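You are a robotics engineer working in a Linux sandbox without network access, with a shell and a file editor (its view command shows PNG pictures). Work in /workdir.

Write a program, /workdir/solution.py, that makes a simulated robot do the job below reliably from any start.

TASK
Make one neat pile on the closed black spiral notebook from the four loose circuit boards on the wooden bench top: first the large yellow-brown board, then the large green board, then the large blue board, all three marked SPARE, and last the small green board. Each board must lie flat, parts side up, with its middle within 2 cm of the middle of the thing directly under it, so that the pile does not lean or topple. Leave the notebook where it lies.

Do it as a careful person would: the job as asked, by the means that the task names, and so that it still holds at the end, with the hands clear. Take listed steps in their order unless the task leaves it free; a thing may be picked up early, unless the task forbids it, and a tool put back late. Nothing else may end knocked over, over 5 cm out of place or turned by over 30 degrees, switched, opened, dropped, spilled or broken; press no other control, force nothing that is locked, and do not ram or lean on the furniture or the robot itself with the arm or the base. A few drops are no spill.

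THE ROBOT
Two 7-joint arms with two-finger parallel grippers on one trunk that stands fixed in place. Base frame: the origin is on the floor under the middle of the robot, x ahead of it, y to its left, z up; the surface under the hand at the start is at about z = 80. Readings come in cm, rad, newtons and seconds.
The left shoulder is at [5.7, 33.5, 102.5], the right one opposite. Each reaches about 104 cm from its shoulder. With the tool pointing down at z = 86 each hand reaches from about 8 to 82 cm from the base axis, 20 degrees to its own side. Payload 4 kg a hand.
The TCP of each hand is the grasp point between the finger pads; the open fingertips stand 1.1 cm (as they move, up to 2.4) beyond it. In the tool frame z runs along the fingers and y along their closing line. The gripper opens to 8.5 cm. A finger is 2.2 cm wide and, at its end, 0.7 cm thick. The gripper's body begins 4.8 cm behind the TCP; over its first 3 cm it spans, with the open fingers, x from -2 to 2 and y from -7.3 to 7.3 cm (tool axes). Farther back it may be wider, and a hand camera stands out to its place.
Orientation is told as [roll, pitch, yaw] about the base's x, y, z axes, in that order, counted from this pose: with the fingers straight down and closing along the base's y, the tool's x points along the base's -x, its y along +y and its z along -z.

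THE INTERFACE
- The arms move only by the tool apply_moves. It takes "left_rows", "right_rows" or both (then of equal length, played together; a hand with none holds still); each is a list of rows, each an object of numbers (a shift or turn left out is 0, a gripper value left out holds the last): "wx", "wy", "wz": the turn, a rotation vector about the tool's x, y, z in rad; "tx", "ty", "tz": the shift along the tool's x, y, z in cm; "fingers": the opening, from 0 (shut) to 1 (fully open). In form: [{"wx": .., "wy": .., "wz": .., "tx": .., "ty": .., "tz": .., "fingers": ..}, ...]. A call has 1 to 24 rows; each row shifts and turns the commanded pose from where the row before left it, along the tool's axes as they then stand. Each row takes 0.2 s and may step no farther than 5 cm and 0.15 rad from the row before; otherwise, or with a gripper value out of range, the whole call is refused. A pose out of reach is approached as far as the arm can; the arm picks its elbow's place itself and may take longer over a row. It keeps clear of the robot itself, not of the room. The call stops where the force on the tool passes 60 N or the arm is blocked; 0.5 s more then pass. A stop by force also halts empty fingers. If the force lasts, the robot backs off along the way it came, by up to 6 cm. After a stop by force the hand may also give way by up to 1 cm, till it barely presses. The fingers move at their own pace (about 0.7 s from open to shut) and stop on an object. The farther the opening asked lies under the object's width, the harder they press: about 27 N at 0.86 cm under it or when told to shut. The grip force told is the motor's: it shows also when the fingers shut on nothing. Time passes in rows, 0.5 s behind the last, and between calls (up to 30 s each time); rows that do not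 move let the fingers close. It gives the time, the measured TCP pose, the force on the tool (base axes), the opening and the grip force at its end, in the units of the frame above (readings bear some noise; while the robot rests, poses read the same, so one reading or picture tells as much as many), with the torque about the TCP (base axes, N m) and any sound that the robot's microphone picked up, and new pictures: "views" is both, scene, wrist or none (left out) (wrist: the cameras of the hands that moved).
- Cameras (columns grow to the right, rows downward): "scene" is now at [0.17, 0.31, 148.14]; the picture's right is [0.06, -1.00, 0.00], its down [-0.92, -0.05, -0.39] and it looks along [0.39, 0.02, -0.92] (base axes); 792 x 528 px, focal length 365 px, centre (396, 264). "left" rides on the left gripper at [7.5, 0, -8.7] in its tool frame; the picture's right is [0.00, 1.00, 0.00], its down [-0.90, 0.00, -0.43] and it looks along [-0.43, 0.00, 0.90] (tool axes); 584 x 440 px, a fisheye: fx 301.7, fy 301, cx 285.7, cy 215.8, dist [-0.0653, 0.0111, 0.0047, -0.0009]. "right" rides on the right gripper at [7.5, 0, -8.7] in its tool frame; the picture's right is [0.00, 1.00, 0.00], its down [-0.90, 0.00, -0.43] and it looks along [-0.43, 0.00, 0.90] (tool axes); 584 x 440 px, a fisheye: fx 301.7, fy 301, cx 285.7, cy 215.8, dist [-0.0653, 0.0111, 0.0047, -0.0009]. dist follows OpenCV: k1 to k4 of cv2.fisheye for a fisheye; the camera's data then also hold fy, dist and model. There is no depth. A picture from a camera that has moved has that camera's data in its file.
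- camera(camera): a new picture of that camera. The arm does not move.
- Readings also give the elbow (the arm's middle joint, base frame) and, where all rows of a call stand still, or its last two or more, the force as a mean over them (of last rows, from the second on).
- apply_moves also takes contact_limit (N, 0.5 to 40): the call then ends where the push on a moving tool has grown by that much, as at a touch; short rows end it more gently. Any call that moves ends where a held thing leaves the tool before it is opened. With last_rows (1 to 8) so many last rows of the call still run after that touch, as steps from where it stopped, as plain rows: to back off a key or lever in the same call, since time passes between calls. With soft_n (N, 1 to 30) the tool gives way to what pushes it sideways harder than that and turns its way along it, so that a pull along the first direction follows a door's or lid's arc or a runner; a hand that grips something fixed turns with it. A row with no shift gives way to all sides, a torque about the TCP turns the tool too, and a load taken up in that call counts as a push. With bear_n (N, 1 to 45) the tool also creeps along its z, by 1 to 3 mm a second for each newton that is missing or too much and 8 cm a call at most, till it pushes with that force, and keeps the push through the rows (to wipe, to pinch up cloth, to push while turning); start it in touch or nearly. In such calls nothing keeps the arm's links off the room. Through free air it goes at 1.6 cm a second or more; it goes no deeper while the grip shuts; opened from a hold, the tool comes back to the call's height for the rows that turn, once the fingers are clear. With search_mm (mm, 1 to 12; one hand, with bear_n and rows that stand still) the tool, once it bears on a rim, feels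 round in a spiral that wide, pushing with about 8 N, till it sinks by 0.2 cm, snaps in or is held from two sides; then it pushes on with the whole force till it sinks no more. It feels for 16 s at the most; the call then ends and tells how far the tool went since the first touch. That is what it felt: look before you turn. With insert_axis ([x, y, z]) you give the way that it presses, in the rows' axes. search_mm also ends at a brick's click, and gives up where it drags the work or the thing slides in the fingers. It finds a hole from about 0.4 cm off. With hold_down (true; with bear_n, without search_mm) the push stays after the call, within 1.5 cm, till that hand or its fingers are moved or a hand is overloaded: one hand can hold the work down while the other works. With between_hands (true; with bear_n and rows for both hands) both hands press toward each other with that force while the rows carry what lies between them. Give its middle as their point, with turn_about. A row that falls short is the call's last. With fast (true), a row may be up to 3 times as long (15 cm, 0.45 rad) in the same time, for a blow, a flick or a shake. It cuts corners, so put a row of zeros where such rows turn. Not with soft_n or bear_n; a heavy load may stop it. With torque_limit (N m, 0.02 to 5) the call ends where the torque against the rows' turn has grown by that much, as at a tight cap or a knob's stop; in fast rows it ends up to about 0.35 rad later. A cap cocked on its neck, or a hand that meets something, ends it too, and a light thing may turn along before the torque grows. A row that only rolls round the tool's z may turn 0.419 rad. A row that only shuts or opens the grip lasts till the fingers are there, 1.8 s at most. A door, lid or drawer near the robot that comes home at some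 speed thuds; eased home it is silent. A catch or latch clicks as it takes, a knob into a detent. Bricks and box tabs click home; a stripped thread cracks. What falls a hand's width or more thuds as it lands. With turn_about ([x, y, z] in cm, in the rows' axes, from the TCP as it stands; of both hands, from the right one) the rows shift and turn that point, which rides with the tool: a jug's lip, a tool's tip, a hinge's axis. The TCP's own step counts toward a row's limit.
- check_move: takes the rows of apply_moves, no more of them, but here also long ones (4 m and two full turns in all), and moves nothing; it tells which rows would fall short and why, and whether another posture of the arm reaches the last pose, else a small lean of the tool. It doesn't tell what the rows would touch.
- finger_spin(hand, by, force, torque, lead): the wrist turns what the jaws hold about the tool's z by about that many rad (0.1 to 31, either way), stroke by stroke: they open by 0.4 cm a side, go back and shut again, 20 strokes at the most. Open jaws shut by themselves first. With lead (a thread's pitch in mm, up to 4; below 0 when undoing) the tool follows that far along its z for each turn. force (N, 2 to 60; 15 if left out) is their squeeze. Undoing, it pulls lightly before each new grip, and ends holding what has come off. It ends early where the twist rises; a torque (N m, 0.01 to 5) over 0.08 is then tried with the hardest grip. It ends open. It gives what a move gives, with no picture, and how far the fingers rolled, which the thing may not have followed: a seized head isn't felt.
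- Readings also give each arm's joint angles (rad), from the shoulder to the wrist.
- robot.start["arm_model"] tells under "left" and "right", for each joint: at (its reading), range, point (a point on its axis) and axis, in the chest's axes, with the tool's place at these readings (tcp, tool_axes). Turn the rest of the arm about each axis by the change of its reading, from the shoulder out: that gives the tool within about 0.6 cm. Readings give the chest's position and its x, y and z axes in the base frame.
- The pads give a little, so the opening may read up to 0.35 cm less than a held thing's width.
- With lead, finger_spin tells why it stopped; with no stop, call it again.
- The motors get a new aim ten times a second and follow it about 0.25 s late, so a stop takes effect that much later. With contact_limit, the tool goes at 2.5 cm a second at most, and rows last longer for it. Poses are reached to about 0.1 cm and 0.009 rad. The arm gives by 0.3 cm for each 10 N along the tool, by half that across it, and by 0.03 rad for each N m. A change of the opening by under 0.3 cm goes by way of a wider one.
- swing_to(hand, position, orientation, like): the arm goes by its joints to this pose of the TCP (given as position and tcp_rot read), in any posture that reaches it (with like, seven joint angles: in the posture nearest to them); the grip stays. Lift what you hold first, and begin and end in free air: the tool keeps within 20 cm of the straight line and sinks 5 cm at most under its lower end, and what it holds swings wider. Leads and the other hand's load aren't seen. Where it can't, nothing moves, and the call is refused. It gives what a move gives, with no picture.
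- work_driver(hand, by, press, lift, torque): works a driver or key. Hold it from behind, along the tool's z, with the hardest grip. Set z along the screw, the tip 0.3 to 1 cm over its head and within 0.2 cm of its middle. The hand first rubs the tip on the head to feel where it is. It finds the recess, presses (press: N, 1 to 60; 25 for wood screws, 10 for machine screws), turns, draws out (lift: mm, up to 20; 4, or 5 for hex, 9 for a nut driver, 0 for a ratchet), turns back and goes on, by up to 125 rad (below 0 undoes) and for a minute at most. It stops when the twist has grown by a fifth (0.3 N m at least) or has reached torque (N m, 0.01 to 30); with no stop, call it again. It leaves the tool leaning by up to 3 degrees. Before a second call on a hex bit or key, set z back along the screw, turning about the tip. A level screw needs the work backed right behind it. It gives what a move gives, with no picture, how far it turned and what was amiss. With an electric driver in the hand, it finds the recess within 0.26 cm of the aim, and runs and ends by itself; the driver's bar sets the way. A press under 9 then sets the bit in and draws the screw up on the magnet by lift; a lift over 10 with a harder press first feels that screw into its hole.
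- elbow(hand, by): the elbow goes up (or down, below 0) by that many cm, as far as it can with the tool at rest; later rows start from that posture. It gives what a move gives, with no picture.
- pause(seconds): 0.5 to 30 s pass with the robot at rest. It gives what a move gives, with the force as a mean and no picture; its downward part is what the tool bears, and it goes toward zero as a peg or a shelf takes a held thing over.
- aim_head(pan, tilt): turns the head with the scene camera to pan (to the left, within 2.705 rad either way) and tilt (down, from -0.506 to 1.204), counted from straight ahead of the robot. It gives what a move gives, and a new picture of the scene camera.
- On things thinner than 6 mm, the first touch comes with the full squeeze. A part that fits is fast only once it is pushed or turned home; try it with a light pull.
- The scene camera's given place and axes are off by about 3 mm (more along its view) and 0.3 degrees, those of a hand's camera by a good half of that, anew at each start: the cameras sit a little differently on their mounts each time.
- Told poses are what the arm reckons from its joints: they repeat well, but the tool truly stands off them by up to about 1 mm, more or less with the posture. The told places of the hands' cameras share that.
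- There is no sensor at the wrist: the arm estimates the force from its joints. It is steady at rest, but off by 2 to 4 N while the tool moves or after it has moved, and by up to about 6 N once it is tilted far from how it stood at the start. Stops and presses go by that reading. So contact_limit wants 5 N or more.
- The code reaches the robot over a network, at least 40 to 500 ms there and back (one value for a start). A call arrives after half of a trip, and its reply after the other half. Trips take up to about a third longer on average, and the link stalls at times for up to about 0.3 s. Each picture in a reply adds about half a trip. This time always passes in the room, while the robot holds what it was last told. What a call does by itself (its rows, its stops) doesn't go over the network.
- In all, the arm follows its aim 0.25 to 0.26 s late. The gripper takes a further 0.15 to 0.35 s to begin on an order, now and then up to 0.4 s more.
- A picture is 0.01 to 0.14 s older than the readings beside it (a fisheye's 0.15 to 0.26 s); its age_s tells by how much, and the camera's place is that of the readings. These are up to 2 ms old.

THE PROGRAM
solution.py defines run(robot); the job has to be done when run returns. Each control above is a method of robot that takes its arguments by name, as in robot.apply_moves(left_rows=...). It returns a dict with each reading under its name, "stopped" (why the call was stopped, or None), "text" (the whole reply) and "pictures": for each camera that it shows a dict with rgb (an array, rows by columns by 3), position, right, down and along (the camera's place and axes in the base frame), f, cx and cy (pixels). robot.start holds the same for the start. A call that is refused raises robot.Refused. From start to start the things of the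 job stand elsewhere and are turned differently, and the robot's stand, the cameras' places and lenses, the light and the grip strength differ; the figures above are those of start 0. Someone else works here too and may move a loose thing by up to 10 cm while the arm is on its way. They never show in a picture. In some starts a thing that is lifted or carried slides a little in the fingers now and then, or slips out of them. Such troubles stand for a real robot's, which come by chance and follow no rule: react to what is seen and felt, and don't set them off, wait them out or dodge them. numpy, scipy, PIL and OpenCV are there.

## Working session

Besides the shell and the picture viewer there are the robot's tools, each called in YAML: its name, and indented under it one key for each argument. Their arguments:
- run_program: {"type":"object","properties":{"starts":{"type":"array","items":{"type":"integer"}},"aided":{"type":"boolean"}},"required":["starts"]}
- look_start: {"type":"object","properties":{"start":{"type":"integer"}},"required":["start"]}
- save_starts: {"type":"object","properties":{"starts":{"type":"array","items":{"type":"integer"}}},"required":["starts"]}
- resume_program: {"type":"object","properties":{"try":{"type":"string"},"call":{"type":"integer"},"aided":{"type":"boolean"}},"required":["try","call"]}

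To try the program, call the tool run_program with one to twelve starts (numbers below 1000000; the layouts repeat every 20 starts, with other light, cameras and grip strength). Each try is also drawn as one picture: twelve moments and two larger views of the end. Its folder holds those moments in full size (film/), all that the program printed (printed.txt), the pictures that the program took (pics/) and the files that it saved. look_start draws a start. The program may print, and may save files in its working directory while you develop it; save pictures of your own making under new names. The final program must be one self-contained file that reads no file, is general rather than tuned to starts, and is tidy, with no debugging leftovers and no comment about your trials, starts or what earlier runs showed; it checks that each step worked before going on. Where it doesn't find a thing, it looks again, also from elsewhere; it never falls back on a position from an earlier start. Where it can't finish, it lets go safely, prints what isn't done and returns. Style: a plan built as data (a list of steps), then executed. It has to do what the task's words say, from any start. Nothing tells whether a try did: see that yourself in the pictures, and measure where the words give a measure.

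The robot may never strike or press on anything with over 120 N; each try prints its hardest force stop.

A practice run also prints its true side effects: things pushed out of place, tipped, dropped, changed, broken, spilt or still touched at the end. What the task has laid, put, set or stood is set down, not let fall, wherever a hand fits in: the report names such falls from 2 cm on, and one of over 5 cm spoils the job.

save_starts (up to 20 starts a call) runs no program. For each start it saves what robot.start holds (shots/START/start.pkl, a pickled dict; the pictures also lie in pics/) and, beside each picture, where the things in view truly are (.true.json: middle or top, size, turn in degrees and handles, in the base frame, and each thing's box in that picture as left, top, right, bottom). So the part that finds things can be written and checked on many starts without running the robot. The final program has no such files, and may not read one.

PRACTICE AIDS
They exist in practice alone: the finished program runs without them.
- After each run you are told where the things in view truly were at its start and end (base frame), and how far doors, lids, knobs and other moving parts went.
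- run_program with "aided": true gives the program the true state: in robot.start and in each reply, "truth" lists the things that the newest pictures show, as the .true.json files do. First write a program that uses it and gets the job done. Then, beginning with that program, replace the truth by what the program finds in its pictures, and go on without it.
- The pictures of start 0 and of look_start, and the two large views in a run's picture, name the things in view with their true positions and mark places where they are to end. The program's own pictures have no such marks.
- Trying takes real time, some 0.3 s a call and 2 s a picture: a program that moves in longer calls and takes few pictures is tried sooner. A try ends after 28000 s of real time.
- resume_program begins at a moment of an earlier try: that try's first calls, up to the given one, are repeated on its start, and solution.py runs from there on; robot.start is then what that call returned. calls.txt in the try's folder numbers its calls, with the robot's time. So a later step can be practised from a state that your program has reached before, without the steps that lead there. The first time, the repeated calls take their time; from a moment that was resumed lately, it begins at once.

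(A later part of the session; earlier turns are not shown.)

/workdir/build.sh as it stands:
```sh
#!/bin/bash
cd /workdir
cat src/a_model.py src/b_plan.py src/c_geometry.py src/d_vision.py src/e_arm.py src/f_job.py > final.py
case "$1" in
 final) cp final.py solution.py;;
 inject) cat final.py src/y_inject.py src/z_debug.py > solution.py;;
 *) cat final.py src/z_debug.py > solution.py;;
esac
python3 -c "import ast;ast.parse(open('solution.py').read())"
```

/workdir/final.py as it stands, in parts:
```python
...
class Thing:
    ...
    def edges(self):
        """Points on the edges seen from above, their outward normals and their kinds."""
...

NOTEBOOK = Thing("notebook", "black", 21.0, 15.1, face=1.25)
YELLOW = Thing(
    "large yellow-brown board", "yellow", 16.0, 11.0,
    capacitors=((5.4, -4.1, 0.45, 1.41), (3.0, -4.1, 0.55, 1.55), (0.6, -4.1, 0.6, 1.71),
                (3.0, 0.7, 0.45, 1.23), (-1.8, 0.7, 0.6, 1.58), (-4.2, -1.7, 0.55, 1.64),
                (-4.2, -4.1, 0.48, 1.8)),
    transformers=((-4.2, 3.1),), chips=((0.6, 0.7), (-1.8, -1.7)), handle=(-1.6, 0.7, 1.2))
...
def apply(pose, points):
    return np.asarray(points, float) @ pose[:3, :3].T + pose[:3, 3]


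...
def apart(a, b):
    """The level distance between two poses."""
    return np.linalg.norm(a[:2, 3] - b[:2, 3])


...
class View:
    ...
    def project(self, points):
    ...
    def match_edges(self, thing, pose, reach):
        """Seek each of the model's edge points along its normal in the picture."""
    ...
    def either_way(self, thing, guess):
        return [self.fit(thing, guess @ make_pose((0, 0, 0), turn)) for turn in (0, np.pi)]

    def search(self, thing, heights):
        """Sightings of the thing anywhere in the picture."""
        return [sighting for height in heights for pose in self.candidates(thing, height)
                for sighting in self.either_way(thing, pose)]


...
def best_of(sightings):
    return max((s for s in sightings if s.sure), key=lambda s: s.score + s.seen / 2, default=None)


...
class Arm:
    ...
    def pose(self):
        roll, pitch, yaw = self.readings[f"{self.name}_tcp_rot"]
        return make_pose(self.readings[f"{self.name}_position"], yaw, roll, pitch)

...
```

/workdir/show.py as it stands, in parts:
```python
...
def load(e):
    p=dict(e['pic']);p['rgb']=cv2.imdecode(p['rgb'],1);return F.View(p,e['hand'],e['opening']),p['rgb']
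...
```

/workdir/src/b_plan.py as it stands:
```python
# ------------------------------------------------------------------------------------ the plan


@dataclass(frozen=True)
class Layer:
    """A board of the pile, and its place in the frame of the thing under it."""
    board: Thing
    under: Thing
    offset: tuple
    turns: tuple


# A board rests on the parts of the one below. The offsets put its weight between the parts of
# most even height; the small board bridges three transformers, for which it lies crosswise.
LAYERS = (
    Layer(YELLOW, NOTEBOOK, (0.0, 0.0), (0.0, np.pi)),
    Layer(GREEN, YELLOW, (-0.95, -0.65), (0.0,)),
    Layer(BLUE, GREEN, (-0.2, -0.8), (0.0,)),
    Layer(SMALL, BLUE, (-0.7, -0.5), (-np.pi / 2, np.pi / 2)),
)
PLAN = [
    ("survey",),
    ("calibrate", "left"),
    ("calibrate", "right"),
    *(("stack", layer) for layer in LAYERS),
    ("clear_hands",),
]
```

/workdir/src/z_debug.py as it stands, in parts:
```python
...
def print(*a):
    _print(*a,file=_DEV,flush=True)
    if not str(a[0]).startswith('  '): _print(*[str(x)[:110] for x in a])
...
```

```bash
cd /workdir && cat > nbshow.py <<'E'
import sys,pickle,numpy as np,cv2
import final as F, show
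ims=[]
for a in sys.argv[1:]:
    r,i=a.split(':'); e=pickle.load(open(f'runs/{r}/log.pkl','rb'))[int(i)]
    v,rgb=show.load(e); g=[x for x in e['fits'] if x[0]=='notebook'][0][1]
    s=max(v.either_way(F.NOTEBOOK,g),key=lambda s:s.score)
    _,_,shift,inv,found,scale=v.match_edges(F.NOTEBOOK,s.pose,0.35)
    hit=found&(abs(shift)<max(1.2,0.3*scale))
    im=rgb.copy()
    m=np.repeat((v.colours['black']*255).astype(np.uint8)[...,None],3,2)
    for q,h,f,iv in zip(v.project(F.apply(s.pose,F.NOTEBOOK.edges[0])),hit,found,inv):
        if iv:
            for x in (im,m): cv2.circle(x,(int(q[0]),int(q[1])),2,(0,255,0) if h else (255,160,0) if f else (255,0,0),-1)
    ims.append(np.vstack([im[:330,110:470],m[:330,110:470]]))
from PIL import Image
Image.fromarray(np.hstack(ims)).save('pics/b.png')
E
python3 nbshow.py 013_start25:3 016_start52:3 021_start28:17 020_start116:3
```

```text
(no output)
```

View /workdir/pics/b.png

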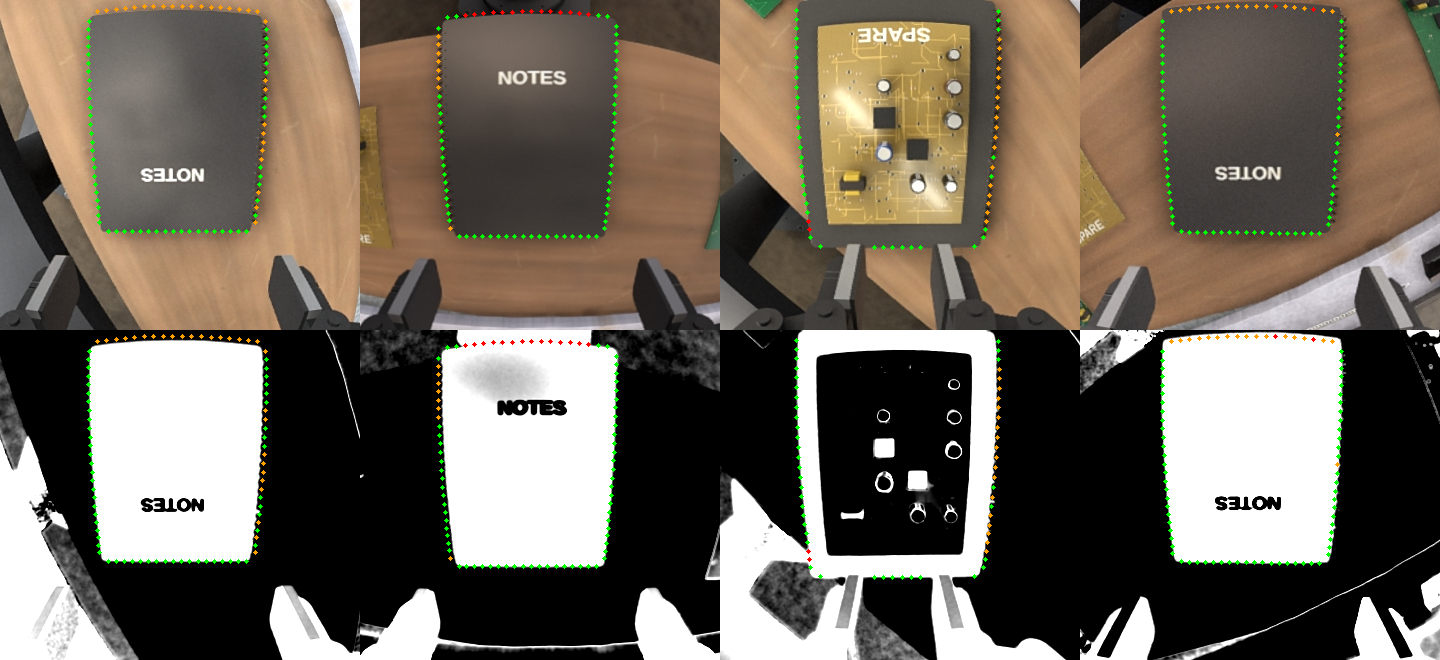

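```bash
cd /workdir && python3 - <<'E'
import json,glob
T=json.load(open(sorted(glob.glob('shots/*/pics/*scene*.true.json')+glob.glob('shots/*/*scene*.true.json'))[0]))
T=T['things'] if isinstance(T,dict) else T
print([t for t in T if 'noteb' in t['name']])
E
cat > nb2.py <<'E'
import sys,glob,pickle,numpy as np,cv2,dataclasses
import final as F, show
from multiprocessing import Pool
cv2.setNumThreads(1)
W=[(21,15.1),(21,14.95),(21,14.8),(20.9,14.9)]
def one(f):
    out=[]
    try: L=pickle.load(open(f,'rb'))
    except Exception: return out
    for i,e in enumerate(L):
        fits=[x for x in e['fits'] if x[0]=='notebook' and x[5][0]=='spot']
        if not fits or not e['truth']: continue
        T=e['truth']; T=T['things'] if isinstance(T,dict) else T
        t=[t for t in T if 'notebook' in t['name']]
        if not t: continue
        # calibrate this view from the logged yellow sighting of the same run
        for e2 in L[i:]:
            y=[x for x in e2['fits'] if 'yellow' in x[0] and x[5][0]=='spot']
            if y and e2['truth']:
                T2=e2['truth']; T2=T2['things'] if isinstance(T2,dict) else T2
                c=F.apply(y[0][4],(0,0,F.YELLOW.top/2)); tt=min((q for q in T2 if 'spare c' in q['name']),key=lambda q:np.linalg.norm(c-q['centre']))
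                err=e2['hand'][:3,:3].T@(c-tt['centre']); break
        if np.linalg.norm(err)>1.2: continue
        e=dict(e,pic=dict(e['pic'],position=np.array(e['pic']['position'])-e['hand'][:3,:3]@err))
        v,_=show.load(e); row=[]
        for l,w in W:
            F.NOTEBOOK=N=dataclasses.replace(F.NOTEBOOK,length=l,width=w)
            s=max(v.either_way(N,fits[0][1]),key=lambda s:s.score)
            row.append((s.outline,np.linalg.norm(s.pose[:2,3]-t[0]['centre'][:2])))
        out.append(row)
    return out
if __name__=='__main__':
    fs=sorted(sum((glob.glob(f'runs/{r}_*/log.pkl') for r in sys.argv[1:]),[]))
    with Pool(4) as p: R=np.array(sum(p.map(one,fs),[]))
    for k,w in enumerate(W): print(w,len(R),'lowest',np.sort(R[:,k,0])[:6].round(2),'median %.2f'%np.median(R[:,k,0]),'err mean %.2f max %.2f'%(R[:,k,1].mean(),R[:,k,1].max()))
E
python3 nb2.py 011 013 014 015 016 017 020 021; head -30 ev1.py
```

```text
[{'name': 'notebook', 'centre': [47.0, 1.3, 80.6], 'size': [15.5, 21.0, 1.3], 'yaw': 24.0, 'tilt': 0, 'foot_top_z': [80.0, 81.3], 'box': [349, 149, 462, 233]}]
(21, 15.1) 118 lowest [0.63 0.64 0.67 0.7  0.72 0.73] median 0.91 err mean 0.21 max 0.48
(21, 14.95) 118 lowest [0.81 0.82 0.84 0.84 0.84 0.84] median 1.00 err mean 0.28 max 0.52
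(21, 14.8) 118 lowest [0.82 0.83 0.83 0.84 0.84 0.84] median 1.00 err mean 0.32 max 0.54
(20.9, 14.9) 118 lowest [0.81 0.84 0.84 0.84 0.84 0.85] median 1.00 err mean 0.29 max 0.50
# refit every logged view from a perturbed true-ish pose
from show import *
import glob,collections,time
rng=np.random.default_rng(0)
st=collections.defaultdict(list);bad=[]
t0=time.time()
for run in sys.argv[1:]:
  for f in sorted(glob.glob(f'runs/{run}*/log.pkl')):
    for i,e in enumerate(pickle.load(open(f,'rb'))):
        if not e['fits'] or not e['truth'] or 'find' in e['fits'][0][5]: continue
        name,pose,_,level,_,ch=e['fits'][0]; th=TH[name]
        T=e['truth']; T=T['things'] if isinstance(T,dict) else T
        nm={'notebook':'notebook','small green board':'scrap'}.get(name,'spare c')
        T=[t for t in T if nm in t['name']]
        if not T: continue
        c=F.apply(pose,(0,0,th.top/2)); t=min(T,key=lambda t:np.linalg.norm(c-t['centre']))
        if np.linalg.norm(c-t['centre'])>1.3: continue
        v,rgb=load(e)
        for pert in (0,1):
            g=F.nudged(pose,pert*rng.uniform(-1,1,6)*[.8,.8,0 if level else .4,0 if level else .08,0 if level else .08,.06])
            s=v.fit(th,g); er=F.apply(s.pose,(0,0,th.top/2))-t['centre']; et=np.degrees(F.tilt(s.pose))-t['tilt']
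            st[(name[:11],ch[0]+'/'+ch[1][:4] if ch[0]=='spot' else 'close',pert)].append((np.hypot(*er[:2]),abs(er[2]),abs(et),s.outline,s.parts,s.sure))
            if not s.sure or np.hypot(*er[:2])>.55 or abs(er[2])>.6 or abs(et)>3.5: bad.append('%s v%d %s %s p%d o%.2f p%.2f sure%d %s %.1f'%(f.split('/')[1],i,name[:11],ch[0],pert,s.outline,s.parts,s.sure,er.round(2),et))
for k,a in sorted(st.items()):
    a=np.array(a,float)
    if k[2]: print(k,len(a),'xy %.2f/%.2f z %.2f/%.2f tilt %.1f/%.1f o %.2f/%.2f p %.2f/%.2f'%(np.median(a[:,0]),a[:,0].max(),np.median(a[:,1]),a[:,1].max(),np.median(a[:,2]),a[:,2].max(),np.median(a[:,3]),a[:,3].min(),np.median(a[:,4]),a[:,4].min()))
print(len(bad),'bad',time.time()-t0);print('\n'.join(bad[:25]))
```

```bash
cd /workdir && sed -i 's/NOTEBOOK = Thing("notebook", "black", 21.0, 15.1, face=1.25)/NOTEBOOK = Thing("notebook", "black", 21.0, 14.9, face=1.25)/' src/a_model.py && ./build.sh final && cat > sv.py <<'E'
import sys,glob,pickle,numpy as np,cv2,collections
import final as F, show
from multiprocessing import Pool
cv2.setNumThreads(1)
def one(f):
    L=pickle.load(open(f,'rb')); out=[]
    T=[t for e in L[:3] for t in (e['truth']['things'] if isinstance(e['truth'],dict) else e['truth'] or [])]
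    V=[show.load(e)[0] for e in L[:3]]
    for th in (F.NOTEBOOK,F.YELLOW,F.GREEN,F.BLUE,F.SMALL):
        S=[s for v in V for s in v.search(th,[F.BENCH])]; b=F.best_of(S)
        if not b: out.append((th.name,0,0,99,f)); continue
        nm={'notebook':'notebook','small green board':'scrap'}.get(th.name,'spare c')
        err=min([np.linalg.norm(b.pose[:2,3]-t['centre'][:2]) for t in T if nm in t['name']] or [99])
        rival=max([s.score+s.seen/2 for s in S if s.sure and F.apart(s.pose,b.pose)>3] or [0])
        out.append((th.name,b.score+b.seen/2,rival,err,f))
    return out
if __name__=='__main__':
    fs=sorted(sum((glob.glob(f'runs/{r}_*/log.pkl') for r in sys.argv[1:]),[]))
    with Pool(4) as p: R=sum(p.map(one,fs),[])
    for n in dict.fromkeys(r[0] for r in R):
        r=[x for x in R if x[0]==n]; w=min(r,key=lambda x:x[1]-x[2])
        print(n,len(r),'lowest best %.2f'%min(x[1] for x in r),'highest rival %.2f'%max(x[2] for x in r),'closest %.2f/%.2f %s'%(w[1],w[2],w[4]),'max err %.2f'%max(x[3] for x in r))
E
python3 sv.py 011 013 014 015 017 021; grep -h " rim " runs/01[3-7]*/dev.txt runs/021*/dev.txt | awk '{print $5}' | sort -n | tail -4; cmp final.py solution.py && md5sum solution.py
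```

```text
notebook 48 lowest best 2.11 highest rival 1.70 closest 2.14/1.60 runs/011_start19/log.pkl max err 1.20
large yellow-brown board 48 lowest best 2.33 highest rival 0.00 closest 2.33/0.00 runs/013_start25/log.pkl max err 0.51
large green board 48 lowest best 2.35 highest rival 0.00 closest 2.35/0.00 runs/015_start54/log.pkl max err 0.69
large blue board 48 lowest best 2.34 highest rival 0.00 closest 2.34/0.00 runs/011_start19/log.pkl max err 0.98
small green board 48 lowest best 2.27 highest rival 1.82 closest 2.32/1.70 runs/015_start56/log.pkl max err 0.67
0.20
0.20
0.22
0.30
42365dff58cca4e723e927616e31370b  solution.py
```

run_program:
  starts: [120,121,122,123,124,125,126,127,128,129]
  aided: false

```text
start 120: the program ran to its end; ended at 235 s after 132 calls; force stops 0; side effects: none; picture: runs/022_start120/film.png
truly, at the start (base frame, cm): spare circuit board middle [41.6, -25.8, 80.9], turned 90.0 degrees; notebook middle [47.0, 1.3, 80.6], turned 24.0 degrees; spare circuit board middle [46.0, 23.3, 80.9], turned 90.0 degrees; spare circuit board middle [40.7, 49.0, 80.9], turned 90.0 degrees; scrap circuit board middle [39.2, -44.3, 80.8], turned 90.0 degrees; long screwdriver middle [67.8, -10.4, 83.2], turned 91.0 degrees; wall mount rail middle [66.8, 19.0, 82.8], turned 92.0 degrees; mains lead plug middle [38.4, 65.1, 84.2], turned 90.0 degrees; aa battery middle [48.5, 63.0, 80.7], turned 100.0 degrees; spares drawer middle [46.7, -12.7, 66.3], slid to 0.0 (shut 0.0, open 28.0)
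truly, at the end (base frame, cm): spare circuit board middle [47.2, 1.3, 82.2], turned 24.0 degrees; notebook middle [47.0, 1.3, 80.6], turned 24.0 degrees; spare circuit board middle [46.3, 1.9, 83.9], turned 23.0 degrees; spare circuit board middle [45.6, 1.7, 85.6], turned 24.0 degrees; scrap circuit board middle [44.8, 2.0, 87.2], turned 115.0 degrees; wall mount rail middle [66.8, 19.0, 82.8], turned 92.0 degrees; long screwdriver middle [67.8, -10.4, 83.2], turned 91.0 degrees; aa battery middle [48.5, 63.0, 80.7], turned 100.0 degrees; mains lead plug middle [38.4, 65.1, 84.2], turned 90.0 degrees; screw dish middle [63.5, -59.6, 81.0], turned 90.0 degrees; clear fuse middle [55.0, 65.5, 80.3], turned 115.0 degrees; tool drawer middle [46.7, 49.7, 66.3], slid to -0.0 (shut 0.0, open 28.0); aa battery middle [66.0, 66.5, 80.7], turned 165.0 degrees
truly, parts that move: spares drawer slides from 0 (shut) to 280 (open) mm: 0 at the start, 0 to 0 on the way, 0 at the end; tool drawer slides from 0 (shut) to 280 (open) mm: -0 at the start, -0 to -0 on the way, -0 at the end; test socket switch turns from -12 (shut) to 12 (open) degrees: -12 at the start, -12 to -12 on the way, -12 at the end
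The four boards are piled on the notebook.

start 121: the program ran to its end; ended at 192 s after 133 calls; force stops 0; side effects: none; picture: runs/022_start121/film.png
truly, at the start (base frame, cm): spare circuit board middle [46.0, -24.0, 80.9], turned 90.0 degrees; notebook middle [46.1, -2.7, 80.6], turned -125.0 degrees; spare circuit board middle [44.9, 20.9, 80.9], turned 90.0 degrees; spare circuit board middle [42.3, 38.0, 80.9], turned 90.0 degrees; scrap circuit board middle [38.3, -45.2, 80.8], turned 90.0 degrees; wall mount rail middle [66.8, 19.0, 82.8], turned 92.0 degrees; long screwdriver middle [67.8, -10.4, 83.2], turned 91.0 degrees; spares drawer middle [46.7, -12.7, 66.3], slid to 0.0 (shut 0.0, open 28.0); aa battery middle [48.5, 63.0, 80.7], turned 100.0 degrees; tool drawer middle [46.6, 49.7, 66.3], slid to -0.0 (shut 0.0, open 28.0); mains lead plug middle [38.4, 65.1, 84.2], turned 90.0 degrees; clear fuse middle [55.0, 65.5, 80.3], turned 115.0 degrees
truly, at the end (base frame, cm): spare circuit board middle [45.8, -2.9, 82.2], turned 55.0 degrees; notebook middle [46.1, -2.7, 80.6], turned -125.0 degrees; spare circuit board middle [44.8, -3.0, 83.9], turned 55.0 degrees; spare circuit board middle [44.2, -3.6, 85.6], turned 55.0 degrees; scrap circuit board middle [43.3, -3.6, 87.2], turned 146.0 degrees; wall mount rail middle [66.8, 19.0, 82.8], turned 92.0 degrees; long screwdriver middle [67.8, -10.4, 83.2], turned 91.0 degrees; aa battery middle [48.5, 63.0, 80.7], turned 100.0 degrees; mains lead plug middle [38.4, 65.1, 84.2], turned 90.0 degrees; screw dish middle [63.5, -59.6, 81.0], turned 90.0 degrees; clear fuse middle [55.0, 65.5, 80.3], turned 115.0 degrees; tool drawer middle [46.6, 49.7, 66.3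], slid to -0.0 (shut 0.0, open 28.0); aa battery middle [66.0, 66.5, 80.7], turned 165.0 degrees
truly, parts that move: spares drawer slides from 0 (shut) to 280 (open) mm: 0 at the start, 0 to 0 on the way, 0 at the end; tool drawer slides from 0 (shut) to 280 (open) mm: -0 at the start, -0 to -0 on the way, -0 at the end; test socket switch turns from -12 (shut) to 12 (open) degrees: -12 at the start, -12 to -12 on the way, -12 at the end
The four boards are piled on the notebook.

start 122: the program ran to its end; ended at 280 s after 140 calls; force stops 0; side effects: none; picture: runs/022_start122/film.png
truly, at the start (base frame, cm): spare circuit board middle [42.9, -30.8, 80.9], turned 90.0 degrees; notebook middle [46.8, 1.9, 80.6], turned -23.0 degrees; spare circuit board middle [48.7, 25.2, 80.9], turned 90.0 degrees; spare circuit board middle [49.3, 62.7, 80.9], turned 90.0 degrees; scrap circuit board middle [41.0, -42.2, 80.8], turned 90.0 degrees; wall mount rail middle [66.8, 29.0, 82.8], turned 92.0 degrees; long screwdriver middle [67.8, -0.4, 83.2], turned 91.0 degrees; aa battery middle [48.5, 73.0, 80.7], turned 100.0 degrees; mains lead plug middle [38.4, 75.1, 84.2], turned 90.0 degrees; clear fuse middle [55.0, 75.5, 80.3], turned 115.0 degrees; tool drawer middle [46.7, 59.7, 66.3], slid to -0.0 (shut 0.0, open 28.0); spares drawer middle [46.7, -2.7, 66.3], slid to 0.0 (shut 0.0, open 28.0); aa battery middle [66.0, 76.5, 80.7], turned 165.0 degrees
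truly, at the end (base frame, cm): spare circuit board middle [47.1, 1.8, 82.2], turned 158.0 degrees; notebook middle [46.8, 1.9, 80.6], turned -23.0 degrees; spare circuit board middle [47.4, 0.7, 83.9], turned 158.0 degrees; spare circuit board middle [48.2, 0.2, 85.6], turned 158.0 degrees; scrap circuit board middle [48.3, -0.7, 87.2], turned 68.0 degrees; wall mount rail middle [66.8, 29.0, 82.8], turned 92.0 degrees; screw dish middle [63.5, -49.6, 81.0], turned 90.0 degrees; long screwdriver middle [67.8, -0.4, 83.2], turned 91.0 degrees; repair slip middle [79.0, -48.5, 80.1], its own corners [[81.1, -54.6, 80.0], [85.4, -48.4, 80.0], [76.8, -42.4, 80.0], [72.6, -48.6, 80.0]], 100% lying open
truly, parts that move: tool drawer slides from 0 (shut) to 280 (open) mm: -0 at the start, -0 to -0 on the way, -0 at the end; spares drawer slides from 0 (shut) to 280 (open) mm: 0 at the start, 0 to 0 on the way, 0 at the end; test socket switch turns from -12 (shut) to 12 (open) degrees: -12 at the start, -12 to -12 on the way, -12 at the end
The four boards are piled on the notebook.

start 123: the program ran to its end; ended at 323 s after 178 calls; force stops 0; side effects: none; picture: runs/022_start123/film.png
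truly, at the start (base frame, cm): spare circuit board middle [46.6, -22.4, 80.9], turned 90.0 degrees; notebook middle [44.4, 1.8, 80.6], turned -149.0 degrees; spare circuit board middle [39.0, 23.0, 80.9], turned 90.0 degrees; spare circuit board middle [58.8, 55.6, 80.9], turned 90.0 degrees; scrap circuit board middle [43.1, -32.2, 80.8], turned 90.0 degrees; long screwdriver middle [67.8, -5.4, 83.2], turned 91.0 degrees; wall mount rail middle [66.8, 24.0, 82.8], turned 92.0 degrees; spares drawer middle [46.7, -7.7, 66.3], slid to 0.0 (shut 0.0, open 28.0); aa battery middle [48.5, 68.0, 80.7], turned 100.0 degrees; tool drawer middle [46.6, 54.7, 66.3], slid to -0.0 (shut 0.0, open 28.0); mount bolt middle [84.5, -37.5, 82.4], turned 70.0 degrees
truly, at the end (base frame, cm): spare circuit board middle [44.1, 1.6, 82.2], turned 31.0 degrees; notebook middle [44.4, 1.8, 80.6], turned -149.0 degrees; spare circuit board middle [43.2, 2.1, 83.9], turned 31.0 degrees; spare circuit board middle [42.5, 1.8, 85.6], turned 31.0 degrees; scrap circuit board middle [41.8, 2.1, 87.2], turned 121.0 degrees; wall mount rail middle [66.8, 24.0, 82.8], turned 92.0 degrees; screw dish middle [63.5, -54.6, 81.0], turned 90.0 degrees; long screwdriver middle [67.8, -5.4, 83.2], turned 91.0 degrees; aa battery middle [48.5, 68.0, 80.7], turned 100.0 degrees; mains lead plug middle [38.4, 70.1, 84.2], turned 90.0 degrees
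truly, parts that move: spares drawer slides from 0 (shut) to 280 (open) mm: 0 at the start, 0 to 0 on the way, 0 at the end; tool drawer slides from 0 (shut) to 280 (open) mm: -0 at the start, -0 to -0 on the way, -0 at the end; test socket switch turns from -12 (shut) to 12 (open) degrees: -12 at the start, -12 to -12 on the way, -12 at the end
Setback: stopped in row 13 (left hand): the held thing left the tool; the commanded pose is now the measured one
Setback: stopped in row 8 (left hand): the held thing left the tool; the commanded pose is now the measured one
The four boards are piled on the notebook.

start 124: the program ran to its end; ended at 271 s after 155 calls; force stops 0; side effects: none; picture: runs/022_start124/film.png
truly, at the start (base frame, cm): spare circuit board middle [47.5, -20.8, 80.9], turned 90.0 degrees; notebook middle [46.0, -5.0, 80.6], turned 90.0 degrees; spare circuit board middle [40.7, 10.4, 80.9], turned 90.0 degrees; spare circuit board middle [46.9, 24.5, 80.9], turned 90.0 degrees; scrap circuit board middle [39.1, -48.9, 80.8], turned 90.0 degrees; long screwdriver middle [67.8, -10.4, 83.2], turned 91.0 degrees; wall mount rail middle [66.8, 19.0, 82.8], turned 92.0 degrees; spares drawer middle [46.7, -12.7, 66.3], slid to 0.0 (shut 0.0, open 28.0)
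truly, at the end (base frame, cm): spare circuit board middle [46.0, -4.7, 82.2], turned 90.0 degrees; notebook middle [46.0, -5.0, 80.6], turned 90.0 degrees; spare circuit board middle [45.0, -5.5, 83.9], turned 89.0 degrees; spare circuit board middle [44.8, -6.2, 85.6], turned 89.0 degrees; scrap circuit board middle [44.1, -6.6, 87.2], turned 179.0 degrees; wall mount rail middle [66.8, 19.0, 82.8], turned 92.0 degrees; long screwdriver middle [67.8, -10.4, 83.2], turned 91.0 degrees; aa battery middle [48.5, 63.0, 80.7], turned 100.0 degrees; mains lead plug middle [38.4, 65.1, 84.2], turned 90.0 degrees; screw dish middle [63.5, -59.6, 81.0], turned 90.0 degrees; clear fuse middle [55.0, 65.5, 80.3], turned 115.0 degrees; tool drawer middle [46.6, 49.7, 66.3], slid to -0.0 (shut 0.0, open 28.0); aa battery middle [66.0, 66.5, 80.7], turned 165.0 degrees
truly, parts that move: spares drawer slides from 0 (shut) to 280 (open) mm: 0 at the start, 0 to 0 on the way, 0 at the end; tool drawer slides from 0 (shut) to 280 (open) mm: -0 at the start, -0 to -0 on the way, -0 at the end
Setback: stopped in row 14 (right hand): the held thing left the tool; the commanded pose is now the measured one
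The four boards are piled on the notebook.

start 125: the program ran to its end; ended at 262 s after 178 calls; force stops 0; side effects: none; picture: runs/022_start125/film.png
truly, at the start (base frame, cm): spare circuit board middle [34.2, -39.1, 80.9], turned 90.0 degrees; notebook middle [40.0, 2.4, 80.6], turned 161.0 degrees; spare circuit board middle [36.9, 35.2, 80.9], turned 90.0 degrees; spare circuit board middle [46.9, 57.7, 80.9], turned 90.0 degrees; scrap circuit board middle [49.2, -44.3, 80.8], turned 90.0 degrees; wall mount rail middle [61.8, 24.0, 82.8], turned 92.0 degrees; long screwdriver middle [62.8, -5.4, 83.2], turned 91.0 degrees; aa battery middle [43.5, 68.0, 80.7], turned 100.0 degrees; clear fuse middle [50.0, 70.5, 80.3], turned 115.0 degrees; mains lead plug middle [33.4, 70.1, 84.2], turned 90.0 degrees; tool drawer middle [41.6, 54.7, 66.3], slid to -0.0 (shut 0.0, open 28.0); aa battery middle [61.0, 71.5, 80.7], turned 165.0 degrees; plastic bag middle [78.9, 59.9, 80.4]; spares drawer middle [41.7, -7.7, 66.3], slid to 0.0 (shut 0.0, open 28.0); mains lead connector middle [55.5, 77.0, 80.7], turned -110.0 degrees
truly, at the end (base frame, cm): spare circuit board middle [39.7, 2.6, 82.2], turned 161.0 degrees; notebook middle [40.0, 2.4, 80.6], turned 161.0 degrees; spare circuit board middle [40.1, 1.4, 83.9], turned 162.0 degrees; spare circuit board middle [40.8, 1.0, 85.6], turned 162.0 degrees; scrap circuit board middle [41.1, 0.1, 87.2], turned 72.0 degrees; wall mount rail middle [61.8, 24.0, 82.8], turned 92.0 degrees; screw dish middle [58.5, -54.6, 81.0], turned 90.0 degrees; long screwdriver middle [62.8, -5.4, 83.2], turned 91.0 degrees; repair slip middle [74.0, -53.5, 80.1], its own corners [[76.2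, -59.6, 80.0], [80.5, -53.4, 80.0], [71.9, -47.4, 80.0], [67.6, -53.5, 80.0]], 100% lying open; aa battery middle [43.5, 68.0, 80.7], turned 100.0 degrees; mains lead plug middle [33.4, 70.1, 84.2], turned 90.0 degrees; clear fuse middle [50.0, 70.5, 80.3], turned 115.0 degrees
truly, parts that move: tool drawer slides from 0 (shut) to 280 (open) mm: -0 at the start, -0 to -0 on the way, -0 at the end; spares drawer slides from 0 (shut) to 280 (open) mm: 0 at the start, 0 to 0 on the way, 0 at the end; test socket switch turns from -12 (shut) to 12 (open) degrees: -12 at the start, -12 to -12 on the way, -12 at the end
Setback: stopped in row 8 (left hand): the held thing left the tool; the commanded pose is now the measured one
Setback: stopped in row 15 (left hand): the held thing left the tool; the commanded pose is now the measured one
The four boards are piled on the notebook.

start 126: the program ran to its end; ended at 200 s after 134 calls; force stops 0; side effects: none; picture: runs/022_start126/film.png
truly, at the start (base frame, cm): spare circuit board middle [45.5, -43.9, 80.9], turned 90.0 degrees; notebook middle [46.8, -4.2, 80.6], turned 5.0 degrees; spare circuit board middle [52.8, 22.7, 80.9], turned 90.0 degrees; spare circuit board middle [44.9, 35.4, 80.9], turned 90.0 degrees; scrap circuit board middle [50.8, -32.4, 80.8], turned 90.0 degrees; wall mount rail middle [71.8, 24.0, 82.8], turned 92.0 degrees; long screwdriver middle [72.8, -5.4, 83.2], turned 91.0 degrees; spares drawer middle [51.7, -7.7, 66.3], slid to 0.0 (shut 0.0, open 28.0)
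truly, at the end (base frame, cm): spare circuit board middle [47.1, -4.1, 82.2], turned 4.0 degrees; notebook middle [46.8, -4.2, 80.6], turned 5.0 degrees; spare circuit board middle [46.2, -3.2, 83.9], turned 4.0 degrees; spare circuit board middle [45.4, -3.1, 85.6], turned 4.0 degrees; scrap circuit board middle [44.9, -2.4, 87.2], turned 94.0 degrees; wall mount rail middle [71.8, 24.0, 82.8], turned 92.0 degrees; screw dish middle [68.5, -54.6, 81.0], turned 90.0 degrees; long screwdriver middle [72.8, -5.4, 83.2], turned 91.0 degrees; mains lead plug middle [43.4, 70.1, 84.2], turned 90.0 degrees; aa battery middle [53.5, 68.0, 80.7], turned 100.0 degrees
truly, parts that move: spares drawer slides from 0 (shut) to 280 (open) mm: 0 at the start, 0 to 0 on the way, 0 at the end; tool drawer slides from 0 (shut) to 280 (open) mm: -0 at the start, -0 to -0 on the way, -0 at the end; test socket switch turns from -12 (shut) to 12 (open) degrees: -12 at the start, -12 to -12 on the way, -12 at the end
The four boards are piled on the notebook.

start 127: the program ran to its end; ended at 193 s after 135 calls; force stops 0; side effects: none; picture: runs/022_start127/film.png
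truly, at the start (base frame, cm): spare circuit board middle [54.8, -26.1, 80.9], turned 90.0 degrees; notebook middle [49.4, 0.9, 80.6], turned 176.0 degrees; spare circuit board middle [43.5, 19.9, 80.9], turned 90.0 degrees; spare circuit board middle [55.4, 38.9, 80.9], turned 90.0 degrees; scrap circuit board middle [51.5, -38.1, 80.8], turned 90.0 degrees; long screwdriver middle [72.8, -0.4, 83.2], turned 91.0 degrees; wall mount rail middle [71.8, 29.0, 82.8], turned 92.0 degrees; spares drawer middle [51.7, -2.7, 66.3], slid to 0.0 (shut 0.0, open 28.0); screw dish middle [68.5, -49.6, 81.0], turned 90.0 degrees; mount bolt middle [89.5, -32.5, 82.4], turned 70.0 degrees
truly, at the end (base frame, cm): spare circuit board middle [49.1, 0.9, 82.2], turned 177.0 degrees; notebook middle [49.4, 0.9, 80.6], turned 176.0 degrees; spare circuit board middle [49.7, -0.1, 83.9], turned 177.0 degrees; spare circuit board middle [50.5, -0.4, 85.6], turned 177.0 degrees; scrap circuit board middle [51.0, -1.1, 87.2], turned 87.0 degrees; wall mount rail middle [71.8, 29.0, 82.8], turned 92.0 degrees; screw dish middle [68.5, -49.6, 81.0], turned 90.0 degrees; long screwdriver middle [72.8, -0.4, 83.2], turned 91.0 degrees
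truly, parts that move: spares drawer slides from 0 (shut) to 280 (open) mm: 0 at the start, 0 to 0 on the way, 0 at the end; tool drawer slides from 0 (shut) to 280 (open) mm: -0 at the start, -0 to -0 on the way, -0 at the end
The four boards are piled on the notebook.

start 128: the program ran to its end; ended at 273 s after 175 calls; force stops 0; side effects: none; picture: runs/022_start128/film.png
truly, at the start (base frame, cm): spare circuit board middle [54.7, -31.7, 80.9], turned 90.0 degrees; notebook middle [48.9, -5.5, 80.6], turned 139.0 degrees; spare circuit board middle [55.0, 14.7, 80.9], turned 90.0 degrees; spare circuit board middle [58.1, 48.7, 80.9], turned 90.0 degrees; scrap circuit board middle [58.1, -52.4, 80.8], turned 90.0 degrees; long screwdriver middle [72.8, -10.4, 83.2], turned 91.0 degrees; spares drawer middle [51.7, -12.7, 66.3], slid to 0.0 (shut 0.0, open 28.0); wall mount rail middle [71.8, 19.0, 82.8], turned 92.0 degrees
truly, at the end (base frame, cm): spare circuit board middle [48.7, -5.3, 82.2], turned 139.0 degrees; notebook middle [48.9, -5.5, 80.6], turned 139.0 degrees; spare circuit board middle [48.6, -6.5, 83.9], turned 139.0 degrees; spare circuit board middle [49.1, -7.2, 85.6], turned 139.0 degrees; scrap circuit board middle [49.0, -8.0, 87.2], turned 49.0 degrees; mains lead plug middle [43.4, 65.1, 84.2], turned 90.0 degrees; wall mount rail middle [71.8, 19.0, 82.8], turned 92.0 degrees; aa battery middle [53.5, 63.0, 80.7], turned 100.0 degrees; long screwdriver middle [72.8, -10.4, 83.2], turned 91.0 degrees; screw dish middle [68.5, -59.6, 81.0], turned 90.0 degrees; clear fuse middle [60.0, 65.5, 80.3], turned 115.0 degrees; tool drawer middle [51.7, 49.7, 66.3], slid to -0.0 (shut 0.0, open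 28.0); test socket switch middle [42.9, 73.1, 83.7], turned to -12.0 degrees (shut -12.0, open 12.0)
truly, parts that move: spares drawer slides from 0 (shut) to 280 (open) mm: 0 at the start, 0 to 0 on the way, 0 at the end; tool drawer slides from 0 (shut) to 280 (open) mm: -0 at the start, -0 to -0 on the way, -0 at the end; test socket switch turns from -12 (shut) to 12 (open) degrees: -12 at the start, -12 to -12 on the way, -12 at the end
Setback: the large yellow-brown board has left the jaws
Setback: the large green board has left the jaws
The four boards are piled on the notebook.

start 129: the program ran to its end; ended at 197 s after 138 calls; force stops 0; side effects: none; picture: runs/022_start129/film.png
truly, at the start (base frame, cm): spare circuit board middle [47.6, -26.0, 80.9], turned 90.0 degrees; notebook middle [49.8, -7.7, 80.6], turned -177.0 degrees; spare circuit board middle [50.3, 14.5, 80.9], turned 90.0 degrees; spare circuit board middle [52.4, 46.4, 80.9], turned 90.0 degrees; scrap circuit board middle [42.0, -47.0, 80.8], turned 90.0 degrees; wall mount rail middle [66.8, 19.0, 82.8], turned 92.0 degrees; long screwdriver middle [67.8, -10.4, 83.2], turned 91.0 degrees; spares drawer middle [46.7, -12.7, 66.3], slid to 0.0 (shut 0.0, open 28.0)
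truly, at the end (base frame, cm): spare circuit board middle [49.5, -7.8, 82.2], turned 3.0 degrees; notebook middle [49.8, -7.7, 80.6], turned -177.0 degrees; spare circuit board middle [48.9, -6.8, 83.9], turned 2.0 degrees; spare circuit board middle [48.1, -6.7, 85.6], turned 2.0 degrees; scrap circuit board middle [47.6, -6.1, 87.2], turned 93.0 degrees; wall mount rail middle [66.8, 19.0, 82.8], turned 92.0 degrees; long screwdriver middle [67.8, -10.4, 83.2], turned 91.0 degrees; aa battery middle [48.5, 63.0, 80.7], turned 100.0 degrees; mains lead plug middle [38.4, 65.1, 84.2], turned 90.0 degrees; screw dish middle [63.5, -59.6, 81.0], turned 90.0 degrees; tool drawer middle [46.6, 49.7, 66.3], slid to -0.0 (shut 0.0, open 28.0); aa battery middle [66.0, 66.5, 80.7], turned 165.0 degrees
truly, parts that move: spares drawer slides from 0 (shut) to 280 (open) mm: 0 at the start, 0 to 0 on the way, 0 at the end; tool drawer slides from 0 (shut) to 280 (open) mm: -0 at the start, -0 to -0 on the way, -0 at the end; test socket switch turns from -12 (shut) to 12 (open) degrees: -12 at the start, -12 to -12 on the way, -12 at the end
The four boards are piled on the notebook.
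```

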